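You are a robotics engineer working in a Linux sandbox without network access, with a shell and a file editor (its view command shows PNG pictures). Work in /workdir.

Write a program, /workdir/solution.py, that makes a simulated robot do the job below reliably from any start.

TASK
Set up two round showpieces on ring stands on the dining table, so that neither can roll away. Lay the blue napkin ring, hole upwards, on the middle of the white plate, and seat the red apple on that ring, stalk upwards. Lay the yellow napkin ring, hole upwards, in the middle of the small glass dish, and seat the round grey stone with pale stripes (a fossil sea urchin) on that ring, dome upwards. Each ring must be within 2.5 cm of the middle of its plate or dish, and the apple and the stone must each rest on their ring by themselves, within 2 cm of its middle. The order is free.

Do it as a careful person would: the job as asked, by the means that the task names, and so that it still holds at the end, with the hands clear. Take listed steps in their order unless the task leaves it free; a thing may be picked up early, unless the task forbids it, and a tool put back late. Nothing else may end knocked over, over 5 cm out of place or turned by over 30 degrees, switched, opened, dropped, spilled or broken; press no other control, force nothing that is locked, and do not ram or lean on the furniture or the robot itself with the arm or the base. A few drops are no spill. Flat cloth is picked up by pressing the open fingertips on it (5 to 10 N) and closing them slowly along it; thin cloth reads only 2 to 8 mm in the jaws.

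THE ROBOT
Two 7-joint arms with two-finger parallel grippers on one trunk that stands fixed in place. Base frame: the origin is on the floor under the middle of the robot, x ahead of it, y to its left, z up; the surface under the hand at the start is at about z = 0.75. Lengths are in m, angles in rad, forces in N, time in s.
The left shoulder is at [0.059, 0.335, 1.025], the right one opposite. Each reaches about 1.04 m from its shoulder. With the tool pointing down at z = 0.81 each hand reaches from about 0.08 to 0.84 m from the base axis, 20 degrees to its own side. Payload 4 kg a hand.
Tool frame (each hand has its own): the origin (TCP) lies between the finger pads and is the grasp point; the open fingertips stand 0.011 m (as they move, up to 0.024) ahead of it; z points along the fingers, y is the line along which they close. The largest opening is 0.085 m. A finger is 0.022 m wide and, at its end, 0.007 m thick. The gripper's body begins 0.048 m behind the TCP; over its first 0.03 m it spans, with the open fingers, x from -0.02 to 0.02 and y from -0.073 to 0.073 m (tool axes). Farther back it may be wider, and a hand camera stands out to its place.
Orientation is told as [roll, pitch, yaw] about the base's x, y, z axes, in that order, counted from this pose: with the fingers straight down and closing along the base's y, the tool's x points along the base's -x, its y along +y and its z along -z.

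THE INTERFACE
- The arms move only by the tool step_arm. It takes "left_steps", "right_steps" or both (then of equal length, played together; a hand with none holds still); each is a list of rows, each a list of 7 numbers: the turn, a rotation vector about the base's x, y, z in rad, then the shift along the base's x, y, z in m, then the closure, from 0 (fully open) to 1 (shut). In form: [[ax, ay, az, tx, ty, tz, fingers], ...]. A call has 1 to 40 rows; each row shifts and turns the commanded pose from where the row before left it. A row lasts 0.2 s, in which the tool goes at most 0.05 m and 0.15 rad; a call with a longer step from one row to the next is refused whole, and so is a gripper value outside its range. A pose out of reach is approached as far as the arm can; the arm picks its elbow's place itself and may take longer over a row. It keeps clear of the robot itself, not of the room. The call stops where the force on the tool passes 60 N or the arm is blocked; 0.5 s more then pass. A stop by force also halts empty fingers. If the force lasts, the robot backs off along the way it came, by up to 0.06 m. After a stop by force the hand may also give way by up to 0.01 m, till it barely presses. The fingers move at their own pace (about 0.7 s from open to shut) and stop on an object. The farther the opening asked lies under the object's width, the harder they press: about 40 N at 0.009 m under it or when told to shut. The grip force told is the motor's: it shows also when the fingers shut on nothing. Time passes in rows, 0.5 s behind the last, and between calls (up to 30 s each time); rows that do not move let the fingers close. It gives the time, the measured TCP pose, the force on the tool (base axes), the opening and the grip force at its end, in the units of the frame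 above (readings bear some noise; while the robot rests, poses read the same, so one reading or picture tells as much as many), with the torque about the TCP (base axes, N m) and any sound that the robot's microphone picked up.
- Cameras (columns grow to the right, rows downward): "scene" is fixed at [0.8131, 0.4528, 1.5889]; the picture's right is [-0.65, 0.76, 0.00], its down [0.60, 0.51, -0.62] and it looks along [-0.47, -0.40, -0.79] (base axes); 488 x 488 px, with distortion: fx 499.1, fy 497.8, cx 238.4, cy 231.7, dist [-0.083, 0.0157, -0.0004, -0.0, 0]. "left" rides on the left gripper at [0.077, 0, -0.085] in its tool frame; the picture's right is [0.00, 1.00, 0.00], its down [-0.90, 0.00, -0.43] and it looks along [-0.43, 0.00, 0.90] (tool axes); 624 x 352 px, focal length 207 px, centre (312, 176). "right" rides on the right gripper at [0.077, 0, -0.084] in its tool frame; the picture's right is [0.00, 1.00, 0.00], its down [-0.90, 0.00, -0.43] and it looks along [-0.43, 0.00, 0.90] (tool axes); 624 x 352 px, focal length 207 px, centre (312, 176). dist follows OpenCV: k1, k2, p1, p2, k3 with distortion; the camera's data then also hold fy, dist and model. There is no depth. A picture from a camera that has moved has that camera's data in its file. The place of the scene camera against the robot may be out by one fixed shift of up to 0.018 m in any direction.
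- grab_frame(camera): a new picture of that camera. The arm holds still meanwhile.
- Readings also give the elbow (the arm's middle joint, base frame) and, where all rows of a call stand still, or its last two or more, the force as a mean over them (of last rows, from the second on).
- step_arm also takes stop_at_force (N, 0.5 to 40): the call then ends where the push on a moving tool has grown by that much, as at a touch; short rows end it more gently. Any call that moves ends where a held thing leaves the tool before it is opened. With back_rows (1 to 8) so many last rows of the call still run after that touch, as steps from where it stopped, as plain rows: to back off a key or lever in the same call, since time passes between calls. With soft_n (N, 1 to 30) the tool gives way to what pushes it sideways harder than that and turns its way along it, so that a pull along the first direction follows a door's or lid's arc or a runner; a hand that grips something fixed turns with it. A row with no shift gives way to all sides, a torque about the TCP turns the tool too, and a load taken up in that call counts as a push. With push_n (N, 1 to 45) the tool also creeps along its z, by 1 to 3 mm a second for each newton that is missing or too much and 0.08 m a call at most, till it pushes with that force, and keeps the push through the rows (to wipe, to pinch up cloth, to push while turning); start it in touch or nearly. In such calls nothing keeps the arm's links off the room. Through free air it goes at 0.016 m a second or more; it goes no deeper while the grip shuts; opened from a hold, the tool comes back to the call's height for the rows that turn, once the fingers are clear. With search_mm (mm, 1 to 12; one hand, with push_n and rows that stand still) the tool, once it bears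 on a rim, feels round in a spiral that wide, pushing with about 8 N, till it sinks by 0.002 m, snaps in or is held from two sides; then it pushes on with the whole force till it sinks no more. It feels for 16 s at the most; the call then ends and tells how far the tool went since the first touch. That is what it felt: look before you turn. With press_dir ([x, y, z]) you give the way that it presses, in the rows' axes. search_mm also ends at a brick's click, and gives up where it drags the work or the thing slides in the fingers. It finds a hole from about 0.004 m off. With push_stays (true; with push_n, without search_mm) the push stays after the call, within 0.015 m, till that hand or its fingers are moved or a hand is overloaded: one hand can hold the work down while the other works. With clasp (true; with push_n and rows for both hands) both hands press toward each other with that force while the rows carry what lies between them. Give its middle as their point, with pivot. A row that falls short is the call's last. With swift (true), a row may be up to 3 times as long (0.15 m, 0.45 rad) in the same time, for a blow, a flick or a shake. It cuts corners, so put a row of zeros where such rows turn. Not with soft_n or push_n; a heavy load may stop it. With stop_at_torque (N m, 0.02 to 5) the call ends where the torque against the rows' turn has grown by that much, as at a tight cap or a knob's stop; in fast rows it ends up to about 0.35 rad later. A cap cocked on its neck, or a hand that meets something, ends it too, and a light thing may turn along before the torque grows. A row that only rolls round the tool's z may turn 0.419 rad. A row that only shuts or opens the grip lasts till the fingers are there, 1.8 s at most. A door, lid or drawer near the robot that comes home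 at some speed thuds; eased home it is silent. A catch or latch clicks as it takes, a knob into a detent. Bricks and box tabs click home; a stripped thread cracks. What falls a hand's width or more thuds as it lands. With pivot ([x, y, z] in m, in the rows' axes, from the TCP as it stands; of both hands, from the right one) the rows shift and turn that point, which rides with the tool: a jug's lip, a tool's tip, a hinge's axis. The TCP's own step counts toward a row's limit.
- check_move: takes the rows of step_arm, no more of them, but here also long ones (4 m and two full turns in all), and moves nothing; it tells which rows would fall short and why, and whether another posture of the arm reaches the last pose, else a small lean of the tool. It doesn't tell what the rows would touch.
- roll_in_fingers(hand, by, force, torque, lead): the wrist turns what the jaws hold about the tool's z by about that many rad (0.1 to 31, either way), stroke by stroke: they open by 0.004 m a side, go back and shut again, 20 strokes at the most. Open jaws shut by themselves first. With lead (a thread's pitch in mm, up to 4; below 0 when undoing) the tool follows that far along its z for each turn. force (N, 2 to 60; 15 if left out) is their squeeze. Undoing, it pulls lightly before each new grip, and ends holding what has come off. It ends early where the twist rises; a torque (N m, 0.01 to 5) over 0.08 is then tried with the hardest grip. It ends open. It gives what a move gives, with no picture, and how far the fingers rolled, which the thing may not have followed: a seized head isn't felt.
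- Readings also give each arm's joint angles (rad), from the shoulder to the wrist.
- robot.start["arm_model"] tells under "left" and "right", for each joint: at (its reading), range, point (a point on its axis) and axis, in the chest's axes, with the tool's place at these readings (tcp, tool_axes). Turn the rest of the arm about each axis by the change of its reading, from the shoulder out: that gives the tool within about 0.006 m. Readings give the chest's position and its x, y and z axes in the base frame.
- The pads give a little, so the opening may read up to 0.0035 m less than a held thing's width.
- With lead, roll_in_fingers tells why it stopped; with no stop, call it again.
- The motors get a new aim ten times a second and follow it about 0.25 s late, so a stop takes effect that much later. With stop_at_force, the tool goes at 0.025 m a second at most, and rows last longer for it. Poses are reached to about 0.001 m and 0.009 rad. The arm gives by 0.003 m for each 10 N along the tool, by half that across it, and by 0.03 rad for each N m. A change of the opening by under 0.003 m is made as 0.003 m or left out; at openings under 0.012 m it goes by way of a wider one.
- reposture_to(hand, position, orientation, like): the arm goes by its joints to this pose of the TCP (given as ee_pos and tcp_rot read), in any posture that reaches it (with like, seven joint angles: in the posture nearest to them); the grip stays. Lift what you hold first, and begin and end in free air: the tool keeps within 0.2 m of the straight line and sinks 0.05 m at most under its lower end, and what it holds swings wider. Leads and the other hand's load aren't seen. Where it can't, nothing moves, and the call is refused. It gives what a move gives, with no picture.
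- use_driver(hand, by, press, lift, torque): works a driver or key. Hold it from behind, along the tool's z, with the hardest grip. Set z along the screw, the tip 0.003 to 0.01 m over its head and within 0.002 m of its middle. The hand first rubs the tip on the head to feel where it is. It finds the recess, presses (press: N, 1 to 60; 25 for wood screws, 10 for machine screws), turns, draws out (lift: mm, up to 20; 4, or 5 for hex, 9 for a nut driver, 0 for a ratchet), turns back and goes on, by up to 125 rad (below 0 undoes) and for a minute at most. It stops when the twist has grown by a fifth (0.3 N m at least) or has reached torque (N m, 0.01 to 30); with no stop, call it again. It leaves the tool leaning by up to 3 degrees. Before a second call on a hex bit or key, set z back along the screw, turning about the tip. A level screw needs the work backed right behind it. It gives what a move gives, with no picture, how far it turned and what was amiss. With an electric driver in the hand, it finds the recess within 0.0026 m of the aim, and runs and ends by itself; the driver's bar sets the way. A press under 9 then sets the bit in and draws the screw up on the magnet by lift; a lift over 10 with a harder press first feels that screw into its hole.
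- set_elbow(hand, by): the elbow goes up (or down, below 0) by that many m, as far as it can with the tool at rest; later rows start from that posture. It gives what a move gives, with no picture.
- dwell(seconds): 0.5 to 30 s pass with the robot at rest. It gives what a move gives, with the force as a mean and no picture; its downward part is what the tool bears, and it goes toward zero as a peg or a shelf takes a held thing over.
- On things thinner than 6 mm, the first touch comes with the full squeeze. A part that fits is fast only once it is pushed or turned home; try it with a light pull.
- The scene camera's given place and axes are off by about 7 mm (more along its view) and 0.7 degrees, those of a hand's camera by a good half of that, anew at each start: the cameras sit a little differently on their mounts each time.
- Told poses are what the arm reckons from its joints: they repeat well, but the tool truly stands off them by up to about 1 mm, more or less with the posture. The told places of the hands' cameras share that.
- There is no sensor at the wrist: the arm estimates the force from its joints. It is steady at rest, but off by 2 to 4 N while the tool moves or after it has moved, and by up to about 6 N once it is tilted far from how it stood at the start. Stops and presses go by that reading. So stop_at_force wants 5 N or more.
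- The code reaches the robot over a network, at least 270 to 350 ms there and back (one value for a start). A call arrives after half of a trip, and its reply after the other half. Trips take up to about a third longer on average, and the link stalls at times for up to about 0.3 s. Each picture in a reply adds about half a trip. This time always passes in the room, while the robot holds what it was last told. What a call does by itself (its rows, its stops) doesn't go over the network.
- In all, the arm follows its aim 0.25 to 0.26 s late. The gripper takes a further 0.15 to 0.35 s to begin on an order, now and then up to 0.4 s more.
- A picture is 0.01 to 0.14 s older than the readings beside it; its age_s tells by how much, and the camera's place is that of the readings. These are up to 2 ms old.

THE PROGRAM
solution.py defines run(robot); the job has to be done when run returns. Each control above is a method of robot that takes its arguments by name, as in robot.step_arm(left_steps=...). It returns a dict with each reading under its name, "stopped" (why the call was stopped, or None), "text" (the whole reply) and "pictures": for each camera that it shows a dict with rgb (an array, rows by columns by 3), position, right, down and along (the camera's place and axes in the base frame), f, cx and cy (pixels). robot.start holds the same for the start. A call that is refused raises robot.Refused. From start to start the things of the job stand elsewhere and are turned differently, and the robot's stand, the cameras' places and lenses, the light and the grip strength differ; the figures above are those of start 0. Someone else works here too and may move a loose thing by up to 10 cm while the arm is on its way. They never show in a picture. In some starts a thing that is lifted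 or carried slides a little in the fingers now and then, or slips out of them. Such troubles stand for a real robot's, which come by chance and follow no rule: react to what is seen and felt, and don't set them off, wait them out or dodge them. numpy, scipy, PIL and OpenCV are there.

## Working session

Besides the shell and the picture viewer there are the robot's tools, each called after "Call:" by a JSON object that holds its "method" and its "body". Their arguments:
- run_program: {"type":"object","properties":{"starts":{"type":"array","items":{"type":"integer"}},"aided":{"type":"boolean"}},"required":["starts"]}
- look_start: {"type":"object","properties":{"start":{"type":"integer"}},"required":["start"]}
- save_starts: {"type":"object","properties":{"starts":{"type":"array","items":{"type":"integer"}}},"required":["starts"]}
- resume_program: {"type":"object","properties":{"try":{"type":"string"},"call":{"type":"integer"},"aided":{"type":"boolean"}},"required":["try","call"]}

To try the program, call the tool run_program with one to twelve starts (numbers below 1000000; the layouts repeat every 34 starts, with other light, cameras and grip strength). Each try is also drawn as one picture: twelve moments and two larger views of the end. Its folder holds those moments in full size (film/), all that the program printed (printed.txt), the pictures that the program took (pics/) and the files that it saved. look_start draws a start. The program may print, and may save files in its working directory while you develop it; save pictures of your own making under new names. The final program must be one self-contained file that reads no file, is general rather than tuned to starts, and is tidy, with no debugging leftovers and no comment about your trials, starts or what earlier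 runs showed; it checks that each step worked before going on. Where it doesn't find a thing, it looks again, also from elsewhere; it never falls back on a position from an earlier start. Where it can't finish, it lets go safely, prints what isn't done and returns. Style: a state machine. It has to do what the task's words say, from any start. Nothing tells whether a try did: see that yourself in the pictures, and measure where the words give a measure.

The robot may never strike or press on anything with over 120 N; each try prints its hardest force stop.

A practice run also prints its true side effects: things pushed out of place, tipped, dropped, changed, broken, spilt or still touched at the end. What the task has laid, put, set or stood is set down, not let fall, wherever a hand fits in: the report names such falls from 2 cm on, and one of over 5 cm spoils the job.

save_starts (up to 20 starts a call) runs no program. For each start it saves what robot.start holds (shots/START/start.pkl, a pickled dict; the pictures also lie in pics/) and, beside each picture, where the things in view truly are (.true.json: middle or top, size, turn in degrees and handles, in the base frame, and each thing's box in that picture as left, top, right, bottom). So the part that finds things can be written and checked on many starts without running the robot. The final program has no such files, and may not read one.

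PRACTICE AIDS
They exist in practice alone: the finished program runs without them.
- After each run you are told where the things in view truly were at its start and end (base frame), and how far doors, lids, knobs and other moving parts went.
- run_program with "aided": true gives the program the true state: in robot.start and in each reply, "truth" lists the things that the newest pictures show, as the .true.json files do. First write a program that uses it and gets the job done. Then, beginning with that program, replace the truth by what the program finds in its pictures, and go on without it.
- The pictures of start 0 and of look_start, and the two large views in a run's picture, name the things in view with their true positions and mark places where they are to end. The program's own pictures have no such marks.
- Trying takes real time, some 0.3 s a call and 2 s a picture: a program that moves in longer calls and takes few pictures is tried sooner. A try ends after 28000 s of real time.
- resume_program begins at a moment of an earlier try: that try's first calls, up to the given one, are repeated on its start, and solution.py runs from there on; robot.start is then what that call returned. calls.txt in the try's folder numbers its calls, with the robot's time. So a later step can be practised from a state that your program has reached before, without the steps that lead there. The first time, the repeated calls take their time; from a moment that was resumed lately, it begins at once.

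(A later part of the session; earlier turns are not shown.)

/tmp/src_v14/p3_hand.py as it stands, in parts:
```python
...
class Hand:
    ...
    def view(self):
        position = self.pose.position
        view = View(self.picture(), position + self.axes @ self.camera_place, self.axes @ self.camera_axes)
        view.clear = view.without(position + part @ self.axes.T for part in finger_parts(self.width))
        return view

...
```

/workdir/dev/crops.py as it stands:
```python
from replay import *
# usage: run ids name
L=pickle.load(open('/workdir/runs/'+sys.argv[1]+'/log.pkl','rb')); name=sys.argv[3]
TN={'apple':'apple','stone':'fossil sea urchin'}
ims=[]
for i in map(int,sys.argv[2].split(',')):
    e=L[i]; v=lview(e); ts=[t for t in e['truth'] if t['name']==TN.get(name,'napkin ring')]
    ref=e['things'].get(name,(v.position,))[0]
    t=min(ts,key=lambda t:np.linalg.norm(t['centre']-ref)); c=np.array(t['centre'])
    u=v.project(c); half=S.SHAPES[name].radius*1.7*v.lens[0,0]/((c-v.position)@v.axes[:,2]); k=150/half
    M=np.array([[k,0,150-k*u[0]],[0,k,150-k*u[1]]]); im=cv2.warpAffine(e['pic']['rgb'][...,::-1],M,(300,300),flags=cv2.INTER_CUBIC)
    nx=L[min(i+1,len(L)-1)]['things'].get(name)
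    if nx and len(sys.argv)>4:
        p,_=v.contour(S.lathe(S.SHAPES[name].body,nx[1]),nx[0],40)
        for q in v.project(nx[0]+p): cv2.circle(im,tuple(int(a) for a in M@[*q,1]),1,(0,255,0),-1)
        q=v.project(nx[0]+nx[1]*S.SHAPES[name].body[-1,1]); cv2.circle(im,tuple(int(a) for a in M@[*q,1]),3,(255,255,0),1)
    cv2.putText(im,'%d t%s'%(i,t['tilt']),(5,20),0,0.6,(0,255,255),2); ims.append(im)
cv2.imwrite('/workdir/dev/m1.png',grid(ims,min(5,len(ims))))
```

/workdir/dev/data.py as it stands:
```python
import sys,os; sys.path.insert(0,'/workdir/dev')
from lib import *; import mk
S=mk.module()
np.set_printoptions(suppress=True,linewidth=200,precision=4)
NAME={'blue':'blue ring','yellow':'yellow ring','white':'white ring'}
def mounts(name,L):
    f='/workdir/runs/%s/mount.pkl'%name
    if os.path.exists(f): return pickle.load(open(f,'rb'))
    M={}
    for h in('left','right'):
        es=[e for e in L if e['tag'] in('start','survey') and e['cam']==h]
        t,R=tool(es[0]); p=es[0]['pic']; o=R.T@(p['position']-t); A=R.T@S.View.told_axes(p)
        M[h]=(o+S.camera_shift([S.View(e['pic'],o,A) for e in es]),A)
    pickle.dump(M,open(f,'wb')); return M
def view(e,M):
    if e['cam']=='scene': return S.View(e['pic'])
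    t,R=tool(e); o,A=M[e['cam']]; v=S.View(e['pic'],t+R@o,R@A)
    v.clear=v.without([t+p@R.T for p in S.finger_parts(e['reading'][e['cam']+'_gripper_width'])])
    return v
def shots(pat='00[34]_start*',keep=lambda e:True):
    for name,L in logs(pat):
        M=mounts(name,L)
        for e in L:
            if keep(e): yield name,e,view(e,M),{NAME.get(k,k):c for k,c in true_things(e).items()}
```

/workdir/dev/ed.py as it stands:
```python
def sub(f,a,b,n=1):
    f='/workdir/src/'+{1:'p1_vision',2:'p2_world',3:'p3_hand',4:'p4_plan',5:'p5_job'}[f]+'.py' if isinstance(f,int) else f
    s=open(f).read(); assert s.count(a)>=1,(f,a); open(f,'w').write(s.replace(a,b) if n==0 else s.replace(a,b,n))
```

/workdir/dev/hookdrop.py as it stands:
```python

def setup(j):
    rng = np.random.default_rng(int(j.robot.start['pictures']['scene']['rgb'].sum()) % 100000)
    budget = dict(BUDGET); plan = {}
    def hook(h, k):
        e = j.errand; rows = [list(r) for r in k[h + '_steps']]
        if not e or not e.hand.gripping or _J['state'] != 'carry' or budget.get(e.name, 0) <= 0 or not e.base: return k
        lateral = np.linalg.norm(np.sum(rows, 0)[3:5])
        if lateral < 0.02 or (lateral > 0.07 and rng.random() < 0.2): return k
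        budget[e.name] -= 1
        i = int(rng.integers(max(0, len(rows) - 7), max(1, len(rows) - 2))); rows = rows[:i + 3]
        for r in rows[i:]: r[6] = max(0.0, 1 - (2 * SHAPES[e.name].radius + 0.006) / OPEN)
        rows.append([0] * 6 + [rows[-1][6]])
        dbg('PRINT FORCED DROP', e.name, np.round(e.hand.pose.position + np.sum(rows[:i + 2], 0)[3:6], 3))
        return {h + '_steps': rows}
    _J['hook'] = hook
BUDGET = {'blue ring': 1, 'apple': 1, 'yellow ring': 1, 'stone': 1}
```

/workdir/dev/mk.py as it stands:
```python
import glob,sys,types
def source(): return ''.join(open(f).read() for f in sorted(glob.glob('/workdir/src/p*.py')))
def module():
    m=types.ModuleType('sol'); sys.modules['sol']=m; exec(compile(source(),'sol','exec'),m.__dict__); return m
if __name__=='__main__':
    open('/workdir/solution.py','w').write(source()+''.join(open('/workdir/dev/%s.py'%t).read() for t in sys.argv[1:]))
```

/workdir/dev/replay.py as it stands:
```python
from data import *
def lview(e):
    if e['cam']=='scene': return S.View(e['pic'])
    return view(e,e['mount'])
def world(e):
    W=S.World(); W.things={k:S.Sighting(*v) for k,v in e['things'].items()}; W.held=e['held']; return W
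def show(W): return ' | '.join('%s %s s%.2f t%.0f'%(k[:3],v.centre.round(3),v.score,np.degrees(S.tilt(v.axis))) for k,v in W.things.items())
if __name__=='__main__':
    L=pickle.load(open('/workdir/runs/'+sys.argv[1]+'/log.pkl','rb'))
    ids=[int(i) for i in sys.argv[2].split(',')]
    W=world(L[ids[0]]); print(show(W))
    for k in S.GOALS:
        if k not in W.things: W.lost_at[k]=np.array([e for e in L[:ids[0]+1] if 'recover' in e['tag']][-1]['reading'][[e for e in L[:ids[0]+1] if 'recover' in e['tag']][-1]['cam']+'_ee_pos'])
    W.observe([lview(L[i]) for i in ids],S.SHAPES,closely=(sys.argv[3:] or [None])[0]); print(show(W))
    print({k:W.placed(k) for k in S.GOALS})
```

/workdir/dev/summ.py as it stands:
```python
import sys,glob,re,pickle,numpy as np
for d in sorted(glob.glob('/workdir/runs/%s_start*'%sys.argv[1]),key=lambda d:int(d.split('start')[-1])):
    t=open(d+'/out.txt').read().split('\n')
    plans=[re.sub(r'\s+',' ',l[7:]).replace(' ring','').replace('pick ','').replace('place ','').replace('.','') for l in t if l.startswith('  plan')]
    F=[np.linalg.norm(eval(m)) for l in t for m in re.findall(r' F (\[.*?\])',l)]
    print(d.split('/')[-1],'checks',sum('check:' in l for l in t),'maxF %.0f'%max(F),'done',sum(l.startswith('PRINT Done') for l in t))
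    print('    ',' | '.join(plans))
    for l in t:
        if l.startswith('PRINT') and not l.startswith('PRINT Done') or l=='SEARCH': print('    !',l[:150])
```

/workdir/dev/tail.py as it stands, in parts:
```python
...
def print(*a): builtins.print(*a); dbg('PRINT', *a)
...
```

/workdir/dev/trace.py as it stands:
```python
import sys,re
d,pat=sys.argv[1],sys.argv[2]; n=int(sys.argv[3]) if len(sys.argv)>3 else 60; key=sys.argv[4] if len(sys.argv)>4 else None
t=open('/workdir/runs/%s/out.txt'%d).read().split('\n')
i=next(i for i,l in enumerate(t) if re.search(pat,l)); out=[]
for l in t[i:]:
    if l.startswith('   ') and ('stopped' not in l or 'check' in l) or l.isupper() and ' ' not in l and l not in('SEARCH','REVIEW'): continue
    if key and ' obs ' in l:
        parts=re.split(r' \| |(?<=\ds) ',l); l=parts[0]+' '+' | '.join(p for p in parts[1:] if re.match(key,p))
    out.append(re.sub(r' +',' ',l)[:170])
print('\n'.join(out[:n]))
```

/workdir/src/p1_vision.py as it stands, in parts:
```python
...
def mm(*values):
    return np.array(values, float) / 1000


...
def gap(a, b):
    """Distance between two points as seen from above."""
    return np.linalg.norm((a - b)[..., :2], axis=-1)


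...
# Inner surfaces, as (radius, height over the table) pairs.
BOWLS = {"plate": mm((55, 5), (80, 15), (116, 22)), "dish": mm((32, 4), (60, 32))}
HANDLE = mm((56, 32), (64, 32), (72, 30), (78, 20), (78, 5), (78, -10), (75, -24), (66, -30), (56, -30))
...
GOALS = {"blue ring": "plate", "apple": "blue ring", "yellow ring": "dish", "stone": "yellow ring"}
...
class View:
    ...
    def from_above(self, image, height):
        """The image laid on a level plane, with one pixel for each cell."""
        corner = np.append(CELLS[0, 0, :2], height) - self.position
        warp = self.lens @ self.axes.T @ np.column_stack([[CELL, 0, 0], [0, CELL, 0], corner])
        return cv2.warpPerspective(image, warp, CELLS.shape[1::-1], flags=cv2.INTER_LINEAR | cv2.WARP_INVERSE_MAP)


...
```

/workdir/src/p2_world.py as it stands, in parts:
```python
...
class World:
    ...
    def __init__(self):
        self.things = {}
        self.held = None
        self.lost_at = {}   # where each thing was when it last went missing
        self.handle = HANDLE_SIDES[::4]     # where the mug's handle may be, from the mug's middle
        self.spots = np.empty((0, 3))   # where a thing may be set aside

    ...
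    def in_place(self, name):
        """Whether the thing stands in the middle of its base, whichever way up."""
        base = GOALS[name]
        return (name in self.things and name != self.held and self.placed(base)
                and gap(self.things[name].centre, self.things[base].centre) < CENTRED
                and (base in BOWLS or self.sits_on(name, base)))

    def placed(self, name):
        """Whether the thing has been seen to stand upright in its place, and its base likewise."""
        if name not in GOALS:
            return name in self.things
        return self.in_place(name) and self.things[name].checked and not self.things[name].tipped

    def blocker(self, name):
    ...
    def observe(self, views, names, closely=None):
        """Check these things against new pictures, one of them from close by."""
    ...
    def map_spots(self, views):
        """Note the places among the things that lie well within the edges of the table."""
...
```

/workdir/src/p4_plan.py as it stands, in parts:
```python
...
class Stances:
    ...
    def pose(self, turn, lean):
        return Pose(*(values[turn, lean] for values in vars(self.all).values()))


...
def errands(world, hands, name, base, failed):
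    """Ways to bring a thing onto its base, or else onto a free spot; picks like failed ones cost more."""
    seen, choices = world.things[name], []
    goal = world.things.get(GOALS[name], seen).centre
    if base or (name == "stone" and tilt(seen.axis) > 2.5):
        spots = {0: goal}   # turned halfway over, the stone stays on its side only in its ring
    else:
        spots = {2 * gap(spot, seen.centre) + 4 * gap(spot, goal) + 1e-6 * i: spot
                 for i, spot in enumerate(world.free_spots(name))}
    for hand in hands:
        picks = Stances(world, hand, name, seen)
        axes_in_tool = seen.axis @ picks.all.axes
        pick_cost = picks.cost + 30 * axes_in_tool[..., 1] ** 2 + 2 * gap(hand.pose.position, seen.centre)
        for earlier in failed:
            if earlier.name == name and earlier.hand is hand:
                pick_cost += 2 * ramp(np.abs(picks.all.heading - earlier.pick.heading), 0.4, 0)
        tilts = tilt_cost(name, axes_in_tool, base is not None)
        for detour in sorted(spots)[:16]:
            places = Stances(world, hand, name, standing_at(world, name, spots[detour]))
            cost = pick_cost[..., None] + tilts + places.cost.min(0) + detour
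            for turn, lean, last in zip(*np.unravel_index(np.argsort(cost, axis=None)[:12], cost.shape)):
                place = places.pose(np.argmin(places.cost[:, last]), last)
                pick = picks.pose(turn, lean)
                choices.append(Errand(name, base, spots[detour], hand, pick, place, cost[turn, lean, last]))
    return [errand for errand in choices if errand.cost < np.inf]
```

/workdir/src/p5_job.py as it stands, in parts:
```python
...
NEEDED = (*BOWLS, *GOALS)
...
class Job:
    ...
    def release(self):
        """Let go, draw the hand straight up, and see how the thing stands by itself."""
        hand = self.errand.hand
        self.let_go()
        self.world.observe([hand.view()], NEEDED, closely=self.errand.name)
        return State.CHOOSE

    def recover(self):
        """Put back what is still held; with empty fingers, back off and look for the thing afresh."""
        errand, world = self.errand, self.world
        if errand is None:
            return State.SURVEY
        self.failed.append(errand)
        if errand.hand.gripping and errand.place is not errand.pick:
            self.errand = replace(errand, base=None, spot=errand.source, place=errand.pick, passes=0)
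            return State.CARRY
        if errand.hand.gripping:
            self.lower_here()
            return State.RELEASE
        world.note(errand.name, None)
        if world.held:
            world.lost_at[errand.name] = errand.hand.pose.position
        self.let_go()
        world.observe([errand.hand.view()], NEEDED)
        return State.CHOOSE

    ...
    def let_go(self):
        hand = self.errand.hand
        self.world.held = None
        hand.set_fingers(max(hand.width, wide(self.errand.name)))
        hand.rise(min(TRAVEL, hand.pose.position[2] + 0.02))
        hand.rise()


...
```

Call:
{"method": "run_program", "body": {"starts": [34,35,36,37,38,46], "aided": true}}

```text
start 34: the program ran to its end; ended at 477 s after 284 calls; force stops 0; side effects: napkin ring was let fall 3 cm into its place; picture: runs/016_start34/film.png
truly, at the start (base frame, m): napkin ring middle [0.45, -0.25, 0.763], turned 90.0 degrees; table plate top [0.455, 0.04, 0.755], turned 90.0 degrees; apple middle [0.64, 0.18, 0.787], turned 90.0 degrees; napkin ring middle [0.539, 0.381, 0.763], turned -102.0 degrees; table dish top [0.64, 0.18, 0.754], turned 90.0 degrees; fossil sea urchin middle [0.67, 0.03, 0.763], turned 90.0 degrees; glass dish middle [0.64, 0.18, 0.766], turned 90.0 degrees; chequered mug middle [0.556, -0.127, 0.8], turned -70.0 degrees; dinner plate middle [0.455, 0.04, 0.761], turned 90.0 degrees; napkin ring middle [0.6, -0.3, 0.763], turned 90.0 degrees
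truly, at the end (base frame, m): napkin ring middle [0.456, 0.043, 0.768], turned -24.0 degrees; table plate top [0.455, 0.04, 0.755], turned 90.0 degrees; apple middle [0.452, 0.043, 0.814], turned 103.0 degrees; napkin ring middle [0.647, 0.172, 0.767], turned -171.0 degrees; table dish top [0.64, 0.18, 0.754], turned 90.0 degrees; fossil sea urchin middle [0.646, 0.173, 0.793], turned 156.0 degrees; napkin ring middle [0.6, -0.3, 0.763], turned 90.0 degrees; chequered mug middle [0.556, -0.127, 0.8], turned -70.0 degrees; glass dish middle [0.64, 0.18, 0.766], turned 90.0 degrees; dinner plate middle [0.455, 0.04, 0.761], turned 90.0 degrees
CARRY: nothing is left between the fingers
CARRY: nothing is left between the fingers
CARRY: nothing is left between the fingers
CARRY: nothing is left between the fingers
Done: the blue ring stands on the plate.
Done: the apple stands on the blue ring.
Done: the yellow ring stands on the dish.
Done: the stone stands on the yellow ring.

start 35: the program ran to its end; ended at 795 s after 448 calls; force stops 0; side effects: none; picture: runs/016_start35/film.png
truly, at the start (base frame, m): napkin ring middle [0.45, -0.3, 0.763], turned 90.0 degrees; table plate top [0.455, -0.01, 0.755], turned 90.0 degrees; apple middle [0.64, 0.13, 0.787], turned 90.0 degrees; napkin ring middle [0.397, 0.33, 0.763], turned 90.0 degrees; table dish top [0.64, 0.13, 0.754], turned 90.0 degrees; fossil sea urchin middle [0.67, -0.02, 0.763], turned 90.0 degrees; chequered mug middle [0.556, -0.177, 0.8], turned -70.0 degrees; dinner plate middle [0.455, -0.01, 0.761], turned 90.0 degrees; glass dish middle [0.64, 0.13, 0.766], turned 90.0 degrees; napkin ring middle [0.6, -0.35, 0.763], turned 90.0 degrees
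truly, at the end (base frame, m): napkin ring middle [0.459, -0.012, 0.768], turned 116.0 degrees; table plate top [0.458, -0.012, 0.755], turned 92.0 degrees; apple middle [0.458, -0.01, 0.814], turned 94.0 degrees; napkin ring middle [0.64, 0.131, 0.767], turned 92.0 degrees; table dish top [0.639, 0.13, 0.754], turned 90.0 degrees; fossil sea urchin middle [0.64, 0.131, 0.793], turned -97.0 degrees; chequered mug middle [0.556, -0.177, 0.8], turned -70.0 degrees; napkin ring middle [0.6, -0.35, 0.763], turned 90.0 degrees; glass dish middle [0.639, 0.13, 0.766], turned 90.0 degrees; dinner plate middle [0.458, -0.012, 0.761], turned 92.0 degrees
CARRY: nothing is left between the fingers
CARRY: nothing is left between the fingers
CARRY: nothing is left between the fingers
CARRY: nothing is left between the fingers
Done: the blue ring stands on the plate.
Done: the apple stands on the blue ring.
Done: the yellow ring stands on the dish.
Done: the stone stands on the yellow ring.

start 36: the program ran to its end; ended at 451 s after 258 calls; force stops 0; side effects: none; picture: runs/016_start36/film.png
truly, at the start (base frame, m): napkin ring middle [0.45, -0.3, 0.763], turned 90.0 degrees; table plate top [0.455, -0.01, 0.755], turned 90.0 degrees; apple middle [0.64, 0.13, 0.787], turned 90.0 degrees; napkin ring middle [0.524, 0.341, 0.763], turned -81.0 degrees; table dish top [0.64, 0.13, 0.754], turned 90.0 degrees; fossil sea urchin middle [0.67, -0.02, 0.763], turned 90.0 degrees; chequered mug middle [0.556, -0.177, 0.8], turned -70.0 degrees; glass dish middle [0.64, 0.13, 0.766], turned 90.0 degrees; napkin ring middle [0.6, -0.35, 0.763], turned 90.0 degrees; dinner plate middle [0.455, -0.01, 0.761], turned 90.0 degrees
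truly, at the end (base frame, m): napkin ring middle [0.456, -0.01, 0.768], turned 61.0 degrees; table plate top [0.455, -0.01, 0.755], turned 90.0 degrees; apple middle [0.456, -0.01, 0.814], turned -68.0 degrees; napkin ring middle [0.64, 0.13, 0.767], turned -99.0 degrees; table dish top [0.64, 0.13, 0.754], turned 90.0 degrees; fossil sea urchin middle [0.64, 0.13, 0.793], turned 101.0 degrees; chequered mug middle [0.556, -0.177, 0.8], turned -70.0 degrees; napkin ring middle [0.6, -0.35, 0.763], turned 90.0 degrees; glass dish middle [0.64, 0.13, 0.766], turned 90.0 degrees; dinner plate middle [0.455, -0.01, 0.761], turned 90.0 degrees
CARRY: nothing is left between the fingers
CARRY: nothing is left between the fingers
Done: the blue ring stands on the plate.
Done: the apple stands on the blue ring.
Done: the yellow ring stands on the dish.
Done: the stone stands on the yellow ring.

start 37: the program ran to its end; ended at 693 s after 433 calls; force stops 0; side effects: none; picture: runs/016_start37/film.png
truly, at the start (base frame, m): napkin ring middle [0.45, -0.3, 0.763], turned 90.0 degrees; table plate top [0.455, -0.01, 0.755], turned 90.0 degrees; apple middle [0.64, 0.13, 0.787], turned 90.0 degrees; napkin ring middle [0.556, 0.268, 0.763], turned 37.0 degrees; table dish top [0.64, 0.13, 0.754], turned 90.0 degrees; fossil sea urchin middle [0.67, -0.02, 0.763], turned 90.0 degrees; chequered mug middle [0.556, -0.177, 0.8], turned -70.0 degrees; napkin ring middle [0.6, -0.35, 0.763], turned 90.0 degrees; glass dish middle [0.64, 0.13, 0.766], turned 90.0 degrees; dinner plate middle [0.455, -0.01, 0.761], turned 90.0 degrees
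truly, at the end (base frame, m): napkin ring middle [0.457, -0.01, 0.768], turned 98.0 degrees; table plate top [0.455, -0.01, 0.755], turned 90.0 degrees; apple middle [0.456, -0.009, 0.814], turned 171.0 degrees; napkin ring middle [0.642, 0.13, 0.767], turned 68.0 degrees; table dish top [0.64, 0.13, 0.754], turned 90.0 degrees; fossil sea urchin middle [0.641, 0.13, 0.793], turned 78.0 degrees; chequered mug middle [0.556, -0.177, 0.8], turned -70.0 degrees; napkin ring middle [0.6, -0.35, 0.763], turned 90.0 degrees; glass dish middle [0.64, 0.13, 0.766], turned 90.0 degrees; dinner plate middle [0.455, -0.01, 0.761], turned 90.0 degrees
CARRY: nothing is left between the fingers
CARRY: nothing is left between the fingers
GRASP: the fingers missed the apple
CARRY: nothing is left between the fingers
CARRY: nothing is left between the fingers
Done: the blue ring stands on the plate.
Done: the apple stands on the blue ring.
Done: the yellow ring stands on the dish.
Done: the stone stands on the yellow ring.

start 38: the program ran to its end; ended at 395 s after 247 calls; force stops 0; side effects: none; picture: runs/016_start38/film.png
truly, at the start (base frame, m): napkin ring middle [0.45, -0.3, 0.763], turned 90.0 degrees; table plate top [0.455, -0.01, 0.755], turned 90.0 degrees; apple middle [0.64, 0.13, 0.787], turned 90.0 degrees; napkin ring middle [0.571, 0.271, 0.763], turned 18.0 degrees; table dish top [0.64, 0.13, 0.754], turned 90.0 degrees; fossil sea urchin middle [0.67, -0.02, 0.763], turned 90.0 degrees; chequered mug middle [0.556, -0.177, 0.8], turned -70.0 degrees; napkin ring middle [0.6, -0.35, 0.763], turned 90.0 degrees; dinner plate middle [0.455, -0.01, 0.761], turned 90.0 degrees; glass dish middle [0.64, 0.13, 0.766], turned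 90.0 degrees
truly, at the end (base frame, m): napkin ring middle [0.457, -0.011, 0.768], turned -19.0 degrees; table plate top [0.455, -0.01, 0.755], turned 90.0 degrees; apple middle [0.455, -0.01, 0.814], turned 51.0 degrees; napkin ring middle [0.642, 0.128, 0.767], turned 24.0 degrees; table dish top [0.64, 0.13, 0.754], turned 90.0 degrees; fossil sea urchin middle [0.642, 0.128, 0.793], turned 123.0 degrees; chequered mug middle [0.556, -0.177, 0.8], turned -70.0 degrees; napkin ring middle [0.6, -0.35, 0.763], turned 90.0 degrees; glass dish middle [0.64, 0.13, 0.766], turned 90.0 degrees; dinner plate middle [0.455, -0.01, 0.761], turned 90.0 degrees
CARRY: nothing is left between the fingers
CARRY: nothing is left between the fingers
CARRY: nothing is left between the fingers
CARRY: nothing is left between the fingers
Done: the blue ring stands on the plate.
Done: the apple stands on the blue ring.
Done: the yellow ring stands on the dish.
Done: the stone stands on the yellow ring.

start 46: the program ran to its end; ended at 410 s after 266 calls; force stops 0; side effects: none; picture: runs/016_start46/film.png
truly, at the start (base frame, m): napkin ring middle [0.6, -0.35, 0.763], turned 90.0 degrees; table plate top [0.605, -0.06, 0.755], turned 90.0 degrees; apple middle [0.79, 0.08, 0.787], turned 90.0 degrees; napkin ring middle [0.613, 0.306, 0.763], turned 83.0 degrees; table dish top [0.79, 0.08, 0.754], turned 90.0 degrees; fossil sea urchin middle [0.82, -0.07, 0.763], turned 90.0 degrees; chequered mug middle [0.706, -0.227, 0.8], turned -70.0 degrees; dinner plate middle [0.605, -0.06, 0.761], turned 90.0 degrees; napkin ring middle [0.75, -0.4, 0.763], turned 90.0 degrees; glass dish middle [0.79, 0.08, 0.766], turned 90.0 degrees
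truly, at the end (base frame, m): napkin ring middle [0.606, -0.061, 0.768], turned 116.0 degrees; table plate top [0.606, -0.06, 0.755], turned 91.0 degrees; apple middle [0.605, -0.06, 0.814], turned 134.0 degrees; napkin ring middle [0.792, 0.081, 0.767], turned 77.0 degrees; table dish top [0.79, 0.08, 0.754], turned 90.0 degrees; fossil sea urchin middle [0.79, 0.081, 0.793], turned 134.0 degrees; chequered mug middle [0.706, -0.227, 0.8], turned -70.0 degrees; dinner plate middle [0.606, -0.06, 0.761], turned 91.0 degrees; napkin ring middle [0.75, -0.4, 0.763], turned 90.0 degrees; glass dish middle [0.79, 0.08, 0.766], turned 90.0 degrees
CARRY: nothing is left between the fingers
CARRY: nothing is left between the fingers
CARRY: nothing is left between the fingers
CARRY: nothing is left between the fingers
Done: the blue ring stands on the plate.
Done: the apple stands on the blue ring.
Done: the yellow ring stands on the dish.
Done: the stone stands on the yellow ring.
```

```bash
cd /workdir; cat >> dev/summ.py <<'EOF'
    L=pickle.load(open(d+'/log.pkl','rb')); T={}
    for e in L[-3:]:
        for x in e['truth'] or []: T[x['name']+str(np.round(x['centre'],2))]=x['tilt']
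    print('     end tilts',{k.split('[')[0][:6]+k[k.index('['):][:5]:v for k,v in T.items() if v})
EOF
python3 dev/summ.py 016 | grep -v "nothing is left\|reposture" | sed 's/\] \[[-0-9 ]*\]/]/g; s/  */ /g' | cut -c1-800
```

```text
016_start34 checks 0 maxF 5 done 4
 blue -> plate right [13 10] | blue -> [ 046 -022 075] right [ 88 -35] | blue -> plate right [41 10] | apple -> blue left [-51 5] | apple -> [046 026 075] left [-23 10] | apple -> [046 026 075] left [-23 10] | blue -> [ 066 -006 075] right [43 5] | apple -> [ 074 -014 075] right [ 43 -15] | blue -> plate right [37 5] | apple -> blue right [16 10] | yellow -> dish left [6 0] | stone -> yellow left [-27 15] | stone -> yellow left [-33 20] | stone -> yellow left [-77 15]
 ! PRINT FORCED DROP blue ring [ 0.451 -0.018 0.813]
 ! PRINT #17 inspected n5 1.9s blue:[ 0.454 -0.003 0.777] s0.61 t90 e[-2 3 1]/90 [-0.09 -1. 0. ]
 ! PRINT FORCED DROP apple [0.468 0.054 0.836]
 ! SEARCH
 ! PRINT #47 inspected n5 0.1s apple:[0.472 0.046 0.798] s0.77 t51 e[-2 -2 2]/51 [0.51 0.58 0.64]
 ! PRINT FORCED DROP yellow ring [0.631 0.197 0.823]
 ! PRINT #83 inspected n5 2.1s yellow:[0.646 0.17 0.768] s0.78 t0 e[0 0 1]/180 [0. 0. 1.]
 ! SEARCH
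 ! PRINT FORCED DROP stone [0.639 0.154 0.825]Traceback (most recent call last):
  File "/workdir/dev/summ.py", line 12, in <module>
    for x in e['truth'] or []: T[x['name']+str(np.round(x['centre'],2))]=x['tilt']
                                                                         ~^^^^^^^^
KeyError: 'tilt'
```

```bash
cd /workdir; sed -i "s/=x\['tilt'\]/=x.get('tilt')/" dev/summ.py; python3 dev/summ.py 016 | grep -v "nothing is left\|reposture" | sed 's/\] \[[-0-9 ]*\]/]/g; s/  */ /g' | cut -c1-900 | tail -n +11
```

```text
 ! PRINT FORCED DROP stone [0.639 0.154 0.825]Traceback (most recent call last):
  File "/workdir/dev/summ.py", line 12, in <module>
    for x in e['truth'] or []: T[x['name']+str(np.round(x['centre'],2))]=x.get('tilt')
                                                        ~^^^^^^^^^^
KeyError: 'centre'
```

```bash
cd /workdir; sed -i "s/for x in e\['truth'\] or \[\]:/for x in [x for x in e['truth'] or [] if 'centre' in x]:/" dev/summ.py; python3 dev/summ.py 016 | grep -v "nothing is left\|reposture" | sed 's/\] \[[-0-9 ]*\]/]/g; s/  */ /g' | cut -c1-900 | tail -n +11
```

```text
 ! PRINT FORCED DROP stone [0.639 0.154 0.825]
 end tilts {'napkin[0.65': 180}
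016_start35 checks 2 maxF 4 done 4
 blue -> plate right [ 5 10] | blue -> [ 042 -022 075] right [ 84 -35] | blue -> plate right [30 10] | apple -> blue left [-55 5] | apple -> [ 042 -022 075] right [39 10] | blue -> plate right [ 50 -10] | blue -> plate right [ 50 -20] | blue -> plate left [-131 20] | apple -> blue right [18 10] | yellow -> dish left [-1 0] | yellow -> [07 026 075] left [-43 -15] | yellow -> dish left [-31 0] | stone -> yellow left [-30 15] | stone -> yellow left [31 10] | yellow -> [07 002 075] right [51 20] | stone -> [ 074 -006 075] left [-142 25] | yellow -> dish left [-26 5] | stone -> [06397 01318 0767 ] left [-6 55] | stone -> [054 022 075] left [-79 55] | stone -> yellow left [-13 15]
 ! PRINT FORCED DROP blue ring [ 0.449 -0.067 0.813]
 ! PRINT #16 inspected n4 1.8s blue:[ 0.451 -0.052 0.778] s0.64 t87 e[-2 -1 2]/90 [-0.06 -1. 0.06]
 ! PRINT FORCED DROP apple [0.47 0.001 0.837]
 ! SEARCH
 ! PRINT FORCED DROP yellow ring [0.612 0.154 0.823]
 ! SEARCH
 ! PRINT #76 inspected n5 2.2s yellow:[0.625 0.144 0.776] s0.69 t87 e[1 2 1]/90 [ 0.76 -0.65 0.06]
 ! PRINT #96 inspected n5 7.3s stone:[0.607 0.031 0.765] s0.76 t0 e[2 1 2]/0 [0. 0. 1.]
 ! PRINT FORCED DROP stone [0.63 0.107 0.82 ]
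 ! PRINT #106 inspected n5 6.9s stone:[0.618 0.115 0.772] s0.56 t100 e[1 1 1]/108 [-0.61 -0.77 -0.18]
 ! PRINT #129 inspected n4 6.1s stone:[ 0.766 -0.072 0.764] s0.74 t175 e[-1 0 1]/180 [-0.09 -0.01 -1. ]
 ! PRINT #140 inspected n5 7.5s stone:[0.639 0.138 0.792] s0.67 t103 e[1 0 1]/107 [-0.16 0.96 -0.23]
 end tilts {}
016_start36 checks 0 maxF 5 done 4
 blue -> plate right [ 5 10] | blue -> plate right [ 84 -15] | blue -> plate right [ 83 -15] | blue -> plate right [ 83 -15] | apple -> blue left [-32 5] | apple -> [ 042 -022 075] right [40 10] | apple -> [ 042 -022 075] right [40 10] | blue -> [ 042 -022 075] right [50 10] | apple -> [ 05 -03 075] right [ 52 -20] | apple -> [ 05 -03 075] right [43 10] | apple -> [ 07 -014 075] left [ 48 -35] | blue -> plate right [29 10] | apple -> blue right [17 10] | yellow -> dish left [1 0] | stone -> yellow left [-30 15]
 ! PRINT FORCED DROP blue ring [ 0.451 -0.051 0.813]
 ! PRINT FORCED DROP apple [0.473 0.003 0.836]
 ! SEARCH
 ! PRINT #44 inspected n5 0.1s apple:[0.472 0.012 0.797] s0.71 t67 e[-1 0 2]/61 [0.61 0.69 0.38]
 ! PRINT #57 inspected n5 0.6s apple:[0.459 0.043 0.792] s0.70 t90 e[-2 0 1]/86 [ 0.71 0.71 -0. ]
 end tilts {}
016_start37 checks 6 maxF 7 done 4
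 blue -> plate right [ 5 10] | blue -> plate right [13 10] | blue -> plate right [72 -5] | apple -> blue left [-56 5] | apple -> [ 046 -026 075] right [37 10] | blue -> [ 046 -026 075] right [27 10] | apple -> [ 07 -014 075] left [ 45 -35] | blue -> plate right [-13 10] | apple -> [ 042 -026 075] right [77 55] | apple -> [ 042 -026 075] right [-12 15] | apple -> [ 042 -026 075] right [ 2 10] | apple -> [ 046 -026 075] right [ 74 -35] | apple -> [ 042 -026 075] right [-23 15] | apple -> blue right [10 10] | yellow -> dish left [-8 0] | yellow -> [062 026 075] left [-66 -20] | yellow -> dish left [-32 0] | stone -> yellow left [-30 15] | stone -> yellow left [-4 15]
 ! PRINT FORCED DROP blue ring [ 0.453 -0.026 0.811]
 ! PRINT FORCED DROP apple [0.516 0.038 0.836]
 ! SEARCH
 ! PRINT #37 inspected n5 0.5s apple:[ 0.488 -0.009 0.792] s0.80 t90 e[0 1 2]/99 [ 0.71 0.71 -0. ]
 ! PRINT #60 inspected n4 0.1s apple:[ 0.7 -0.142 0.786] s0.77 t178 e[0 1 4]/176 [ 0.03 -0.01 -1. ]
 ! PRINT #70 inspected n4 0.4s apple:[ 0.41 -0.263 0.785] s0.70 t90 e[1 0 0]/97 [-0.98 0.2 0. ]
 ! PRINT #80 inspected n4 0.1s apple:[ 0.387 -0.255 0.786] s0.72 t103 e[2 0 1]/97 [-0.97 0.07 -0.22]
 ! PRINT #90 inspected n4 0.4s apple:[ 0.39 -0.254 0.784] s0.70 t90 e[ 2 0 -1]/97 [ 0.2 0.98 -0. ]
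 ! PRINT GRASP: the fingers missed the apple
 ! PRINT #97 inspected n4 0.4s apple:[ 0.39 -0.256 0.786] s0.73 t90 e[ 2 -1 0]/88 [-0.92 0.38 0. ]
 ! PRINT FORCED DROP yellow ring [0.632 0.147 0.823]
 ! SEARCH
 ! PRINT #123 inspected n5 2.1s yellow:[0.641 0.145 0.776] s0.72 t90 e[0 1 1]/90 [ 0.74 -0.68 0. ]
 ! PRINT FORCED DROP stone [0.656 0.039 0.82 ]
 end tilts {}
016_start38 checks 0 maxF 5 done 4
 blue -> plate right [ 6 10] | blue -> [ 042 -026 075] right [-49 50] | blue -> plate right [36 10] | apple -> blue left [17 5] | apple -> [ 042 -026 075] right [39 10] | blue -> plate right [ 39 -10] | blue -> plate left [-143 15] | apple -> blue right [12 10] | yellow -> dish left [-7 0] | yellow -> dish left [-37 0] | stone -> yellow left [-30 15] | stone -> yellow left [-52 15]
 ! PRINT FORCED DROP blue ring [ 0.451 -0.087 0.812]
 ! PRINT #17 inspected n5 2.4s blue:[ 0.464 -0.053 0.777] s0.72 t87 e[-1 1 1]/90 [-0.62 0.78 0.06]
 ! PRINT FORCED DROP apple [0.47 0.001 0.837]
 ! SEARCH
 ! PRINT FORCED DROP yellow ring [0.607 0.2 0.823]
 ! PRINT FORCED DROP stone [0.654 0.054 0.822]
 end tilts {}
016_start46 checks 0 maxF 7 done 4
 blue -> plate right [-1 10] | blue -> [ 058 -026 075] right [118 -30] | blue -> plate right [32 10] | apple -> blue left [-31 20] | apple -> [058 014 075] left [-83 10] | blue -> plate right [ 71 -10] | blue -> plate right [ 71 -15] | blue -> plate right [ 71 -10] | blue -> plate right [ 71 -15] | blue -> plate right [ 71 -15] | blue -> plate right [ 71 -10] | blue -> plate left [-112 15] | apple -> blue left [-9 10] | yellow -> dish left [-3 15] | yellow -> dish left [-26 15] | stone -> yellow left [-28 35] | stone -> yellow left [-60 30]
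 ! PRINT FORCED DROP blue ring [ 0.601 -0.137 0.813]
 ! PRINT #17 inspected n5 2.4s blue:[ 0.599 -0.111 0.778] s0.75 t86 e[0 2 2]/90 [-0.48 0.88 0.06]
 ! PRINT FORCED DROP apple [ 0.617 -0.046 0.835]
 ! PRINT FORCED DROP yellow ring [0.726 0.156 0.822]
 ! PRINT FORCED DROP stone [0.801 0.008 0.822]
 end tilts {}
```

```bash
cd /workdir; python3 dev/trace.py 016_start46 'plan blue ring -> plate right pick .* 71' 26 'blue'; python3 dev/trace.py 016_start37 '#70 inspected' 26 'apple'; cd dev; python3 crops.py 016_start37 67,68,69,70,71,72,73,74,75,76,81,82,83,84,85,87,88,89,90,92 apple 1
```

```text
 plan blue ring -> plate right pick [ 71. -10.] place [ 27. -10.]
 #42 obs 0.5s blue:[ 0.585 -0.102 0.773] s0.79 t0 e[-1 4 5]/0
 #43 obs 0.0s blue:[ 0.586 -0.101 0.773] s0.72 t0 e[0 5 5]/0
 #44 obs 0.0s blue:[ 0.585 -0.107 0.767] s0.83 t0 e[-1 -1 -1]/0
 plan blue ring -> plate right pick [ 71. -15.] place [ 27. -10.]
 #45 obs 0.3s blue:[ 0.585 -0.101 0.773] s0.77 t0 e[-1 5 5]/0
 #46 obs 0.0s blue:[ 0.586 -0.101 0.773] s0.75 t0 e[0 5 5]/0
 #47 obs 0.0s blue:[ 0.584 -0.108 0.766] s0.83 t0 e[-2 -2 -2]/0
 plan blue ring -> plate right pick [ 71. -10.] place [ 27. -10.]
 #48 obs 0.3s blue:[ 0.585 -0.102 0.773] s0.77 t0 e[-1 4 5]/0
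 #49 obs 0.0s blue:[ 0.586 -0.101 0.773] s0.73 t0 e[0 5 5]/0
 #50 obs 0.0s blue:[ 0.585 -0.106 0.767] s0.82 t0 e[-1 0 -1]/0
 plan blue ring -> plate right pick [ 71. -15.] place [ 27. -10.]
 #51 obs 0.3s blue:[ 0.585 -0.101 0.773] s0.78 t0 e[-1 5 5]/0
 #52 obs 0.0s blue:[ 0.584 -0.108 0.765] s0.84 t0 e[-2 -2 -3]/0
 plan blue ring -> plate right pick [ 71. -15.] place [ 27. -10.]
 #53 obs 0.3s blue:[ 0.585 -0.101 0.773] s0.75 t0 e[-1 5 5]/0
 #54 obs 0.0s blue:[ 0.586 -0.1 0.773] s0.73 t0 e[0 6 5]/0
 #55 obs 0.0s blue:[ 0.584 -0.108 0.766] s0.84 t0 e[-2 -2 -2]/0
 plan blue ring -> plate right pick [ 71. -10.] place [ 27. -10.]
 #56 obs 0.3s blue:[ 0.584 -0.101 0.773] s0.78 t0 e[-2 5 5]/0
 #57 obs 0.0s blue:[ 0.584 -0.108 0.764] s0.83 t0 e[-2 -2 -4]/0
 plan blue ring -> plate left pick [-112. 15.] place [-36. 15.]
 #58 obs 0.3s blue:[ 0.586 -0.105 0.774] s0.79 t0 e[0 1 6]/0
 #59 obs 0.0s blue:[ 0.588 -0.103 0.762] s0.84 t0 e[ 2 3 -6]/0
 #60 obs 0.0s blue:[ 0.586 -0.104 0.765] s0.79 t0 e[ 0 2 -3]/0
PRINT #70 inspected n4 0.4s apple:[ 0.41 -0.263 0.785] s0.70 t90 e[1 0 0]/97 [-0.98 0.2 0. ]
 plan apple -> [ 0.42 -0.26 0.75] right pick [-12. 15.] place [-12. -35.]
 #71 obs 1.8s apple:[ 0.414 -0.264 0.785] s0.70 t90 e[ 5 -1 0]/97
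 #72 obs 0.0s apple:[ 0.413 -0.263 0.785] s0.71 t90 e[4 0 0]/97
 #73 in hand [ 3. -0. 4.4] apple:[ 0.413 -0.263 0.785] s0.00 t90 e[4 0 0]/97
 #74 in hand [ 3. -0. 4.4] apple:[ 0.42 -0.26 0.805] s0.00 t40 e[ 2 0 -4]/47
 #74 obs 0.4s 
 354.7 r n27 [ 0.4198 -0.2596 0.7943] err [-0.3 0.4 14.6] F [-2.0, 0.9, 0.3] w 0.0715 30.6 stopped in row 14 (right hand): the force on the tool changed by as much as was
 #75 in hand [ 3. -0. 4.4] apple:[ 0.42 -0.26 0.789] s0.00 t40 e[ 2 0 -3]/47
 #75 obs 0.4s 
 #76 obs 0.4s apple:[ 0.392 -0.255 0.788] s0.81 t107 e[7 0 3]/97
PRINT #80 inspected n4 0.1s apple:[ 0.387 -0.255 0.786] s0.72 t103 e[2 0 1]/97 [-0.97 0.07 -0.22]
 plan apple -> [ 0.42 -0.26 0.75] right pick [ 2. 10.] place [-12. -35.]
 #81 obs 1.4s apple:[ 0.387 -0.254 0.786] s0.75 t103 e[2 1 1]/97
 #82 obs 0.0s apple:[ 0.388 -0.254 0.786] s0.72 t103 e[3 1 1]/97
 #83 in hand [ 3.6 -1.1 3.8] apple:[ 0.388 -0.254 0.786] s0.00 t103 e[ 3 -1 1]/97
 #84 in hand [ 3.6 -1.1 3.8] apple:[ 0.42 -0.26 0.804] s0.00 t58 e[ 2 0 -2]/52
 #84 obs 0.4s 
 400.1 r n27 [ 0.4194 -0.2606 0.7955] err [ 0.4 0.3 16.9] F [-1.3, 0.5, -1.4] w 0.0715 30.6 stopped in row 13 (right hand): the force on the tool changed by as much as wa
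 #85 in hand [ 3.6 -1.1 3.8] apple:[ 0.42 -0.26 0.79] s0.00 t59 e[ 2 -1 -2]/52
 #85 obs 0.4s 
 #86 obs 0.4s apple:[ 0.394 -0.255 0.787] s0.79 t104 e[ 6 -1 2]/97
PRINT #90 inspected n4 0.4s apple:[ 0.39 -0.254 0.784] s0.70 t90 e[ 2 0 -1]/97 [ 0.2 0.98 -0. ]
 plan apple -> [ 0.46 -0.26 0.75] right pick [ 74. -35.] place [-37. 55.]
 #91 obs 0.4s apple:[ 0.387 -0.256 0.784] s0.71 t90 e[-1 -2 -1]/97
 #92 obs 0.0s apple:[ 0.387 -0.257 0.784] s0.66 t90 e[-1 -3 -1]/97
```

View /workdir/dev/m1.png

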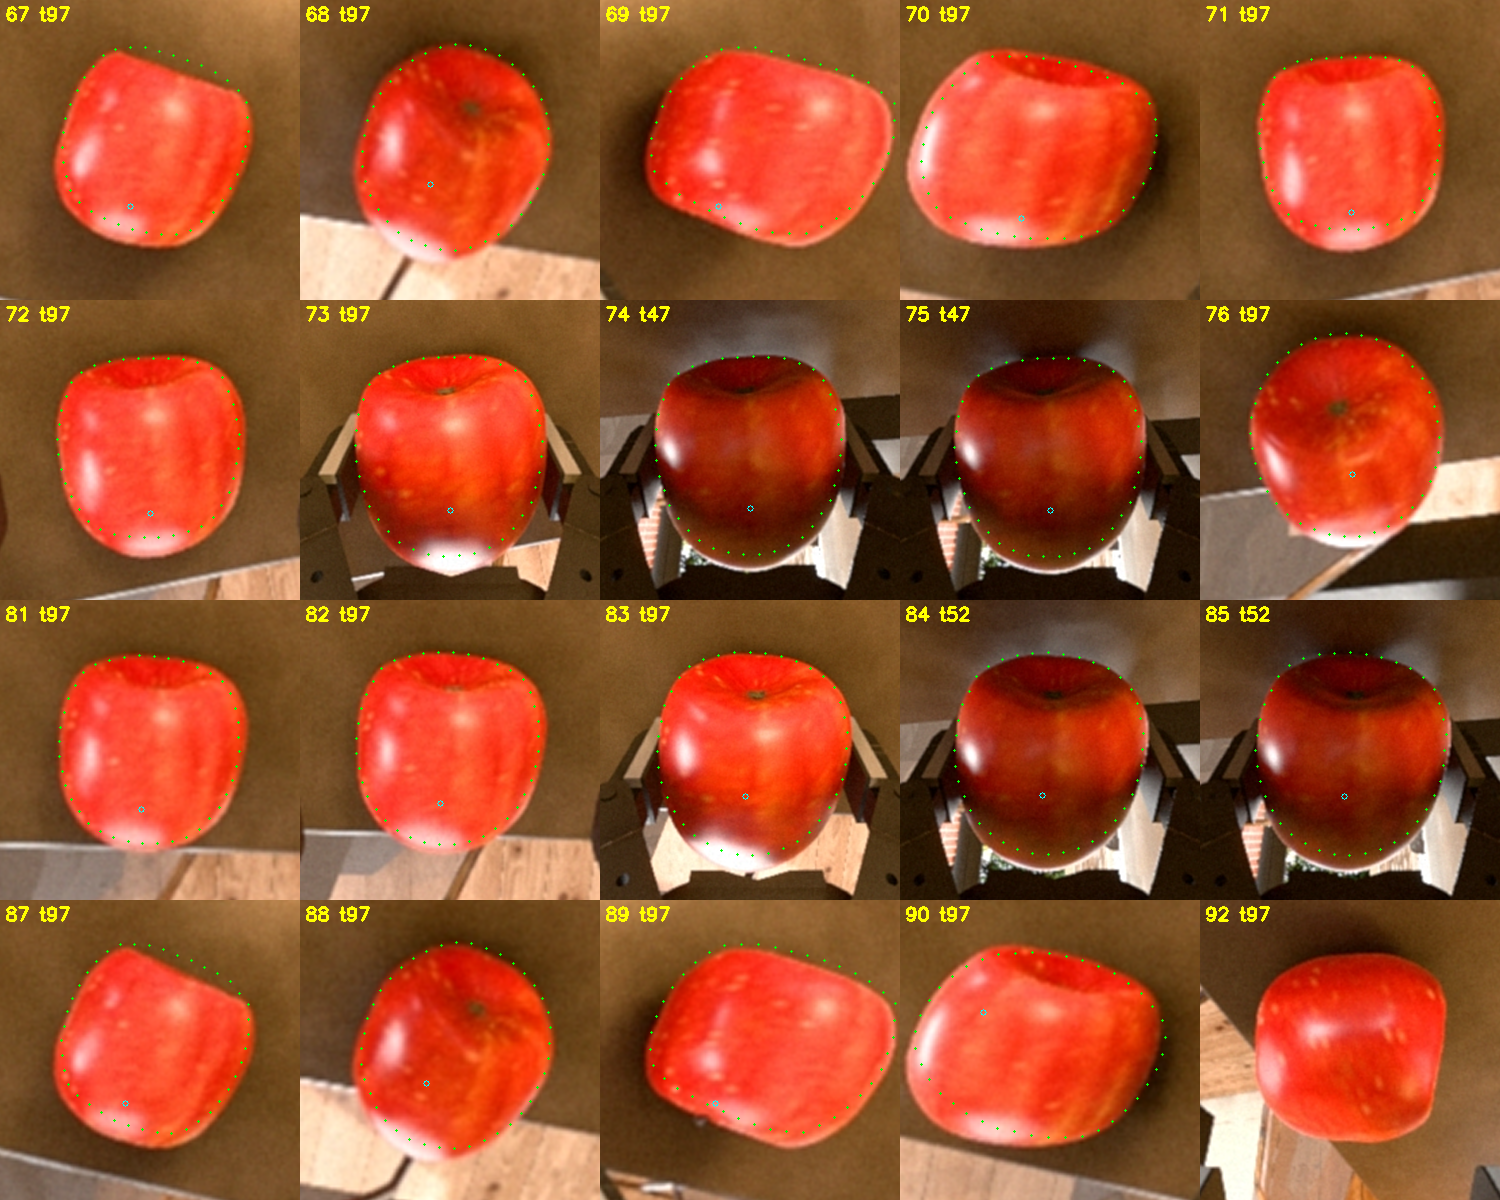

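```bash
cd /workdir/dev; cat > t_floor.py <<'EOF'
from replay import *
import glob
R=set(); 
for d in sorted(glob.glob('/workdir/runs/01[2-9]_start*')):
    L=pickle.load(open(d+'/log.pkl','rb'))
    for e in L:
        T=[t for t in e['truth'] or [] if 'centre' in t]
        if e.get('held'): continue
        for b in T:
            if b['name'] not in('dinner plate','glass dish'): continue
            for t in T:
                r=S.gap(np.array(t['centre']),np.array(b['centre']))
                if t['name']=='napkin ring' and 0.012<r<(0.13 if 'plate' in b['name'] else 0.07) and (t['tilt']<40 or t['tilt']>140): R.add((b['name'][-5:],round(1000*r),round(1000*t['centre'][2]-750),t['tilt']))
print(sorted(R))
L=pickle.load(open('/workdir/runs/016_start37/log.pkl','rb'))
vs=[lview(e) for e in L[3:9] if 'mount' in e][2:]; W=world(L[9]); W.map_spots(vs)
im=np.maximum(*[v.from_above(v.smooth,0.75) for v in vs[:2]])[...,::-1].astype(np.uint8).copy()
for p in W.spots: cv2.circle(im,(int((p[0]-0.22)/0.002),int((p[1]+0.7)/0.002)),2,(0,255,0),-1)
cv2.imwrite('m1.png',im.transpose(1,0,2)[::-1,::-1]); print(W.spots.min(0),W.spots.max(0))
EOF
python3 t_floor.py
```

```text
[(' dish', 12, 17, 0), (' dish', 13, 17, 0), (' dish', 14, 17, 0), ('plate', 13, 18, 0), ('plate', 17, 18, 0), ('plate', 18, 18, 0), ('plate', 19, 18, 0), ('plate', 20, 18, 0), ('plate', 23, 18, 0), ('plate', 24, 18, 0), ('plate', 25, 18, 0), ('plate', 26, 18, 0), ('plate', 28, 18, 0), ('plate', 29, 18, 0), ('plate', 30, 18, 0), ('plate', 30, 19, 4), ('plate', 31, 18, 0), ('plate', 33, 18, 0), ('plate', 33, 18, 1), ('plate', 34, 18, 0), ('plate', 40, 18, 0), ('plate', 41, 18, 0), ('plate', 44, 18, 0), ('plate', 47, 18, 0), ('plate', 48, 18, 0), ('plate', 49, 18, 0), ('plate', 50, 18, 0), ('plate', 88, 30, 13)]
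[ 0.42 -0.54  0.75] [0.78 0.38 0.75]
```

View /workdir/dev/m1.png

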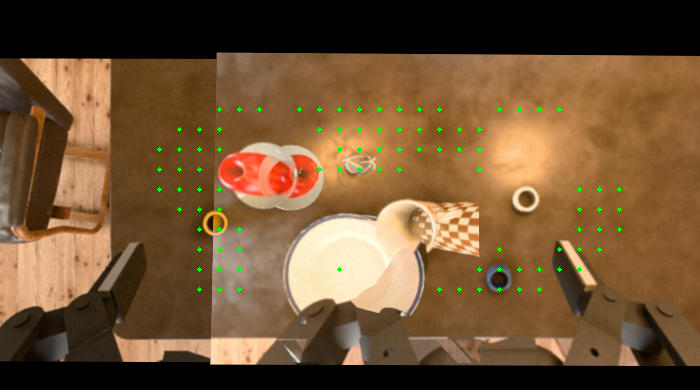

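```bash
cd /workdir; cat > /tmp/e5.py <<'EOF'
import sys,re; sys.path.insert(0,'/workdir/dev')
from ed import sub
sub(1,'mm((55, 5), (80, 15), (116, 22))','mm((70, 5), (82, 15), (116, 22))')
sub(4,'''            cost = pick_cost[..., None] + tilts + places.cost.min(0) + detour
''','''            if seen.tipped:     # it may need a further turn there, beginning with the opposite lean
                places.cost += np.minimum(places.cost[:, ::-1], 3)
            cost = pick_cost[..., None] + tilts + places.cost.min(0) + detour
''')
sub(2,'''        self.lost_at = {}   # where each thing was when it last went missing
''','''        self.fallen = set()     # things that slipped out of the fingers, and have not been set down since
        self.lost_at = {}       # where each thing was when it last went missing
''')
sub(2,'''        """Whether the thing has been seen to stand upright in its place, and its base likewise."""
        if name not in GOALS:
            return name in self.things
        return self.in_place(name) and self.things[name].checked and not self.things[name].tipped
''','''        """Whether the thing was set down and seen to stand upright in its place, and its base likewise."""
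        seen = self.things.get(name)
        if name not in GOALS:
            return seen is not None
        return self.in_place(name) and seen.checked and not seen.tipped and name not in self.fallen
''')
sub(5,'''            world.lost_at[errand.name] = errand.hand.pose.position
''','''            world.fallen.add(errand.name)
            world.lost_at[errand.name] = errand.hand.pose.position
''')
sub(5,'''        self.let_go()
        self.world.observe([hand.view()], NEEDED, closely=self.errand.name)
''','''        self.let_go()
        self.world.fallen.discard(self.errand.name)
        self.world.observe([hand.view()], NEEDED, closely=self.errand.name)
''')
sub('/workdir/dev/hookdrop.py',"BUDGET = {'blue ring': 1, 'apple': 1, 'yellow ring': 1, 'stone': 1}","BUDGET = {'blue ring': 1, 'apple': 2, 'yellow ring': 1, 'stone': 2}")
EOF
python3 /tmp/e5.py; python3 dev/mk.py tail hookdrop; grep -n "SEARCH" -B6 runs/016_start3[48]/out.txt | grep -v " l n\| r n" | cut -c1-260 | grep "obs\|FORCED\|SEARCH" | head -20
```

```text
runs/016_start34/out.txt-113-  #35 obs 1.6s apple:[0.475 0.044 0.806] s0.72 t0 e[ 1 -4 10]/51 | blue ring:GONE
runs/016_start34/out.txt:115:SEARCH
runs/016_start34/out.txt-285-  #84 obs 0.9s stone:[0.67  0.03  0.764] s0.78 t0 e[0 0 0]/0
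runs/016_start34/out.txt-287-  #85 obs 5.1s stone:GONE
runs/016_start34/out.txt:289:SEARCH
runs/016_start38/out.txt-113-  #35 obs 1.6s apple:[ 0.463 -0.004  0.788] s0.74 t0 e[-1 -2 -1]/0 | blue ring:GONE
runs/016_start38/out.txt:115:SEARCH
```

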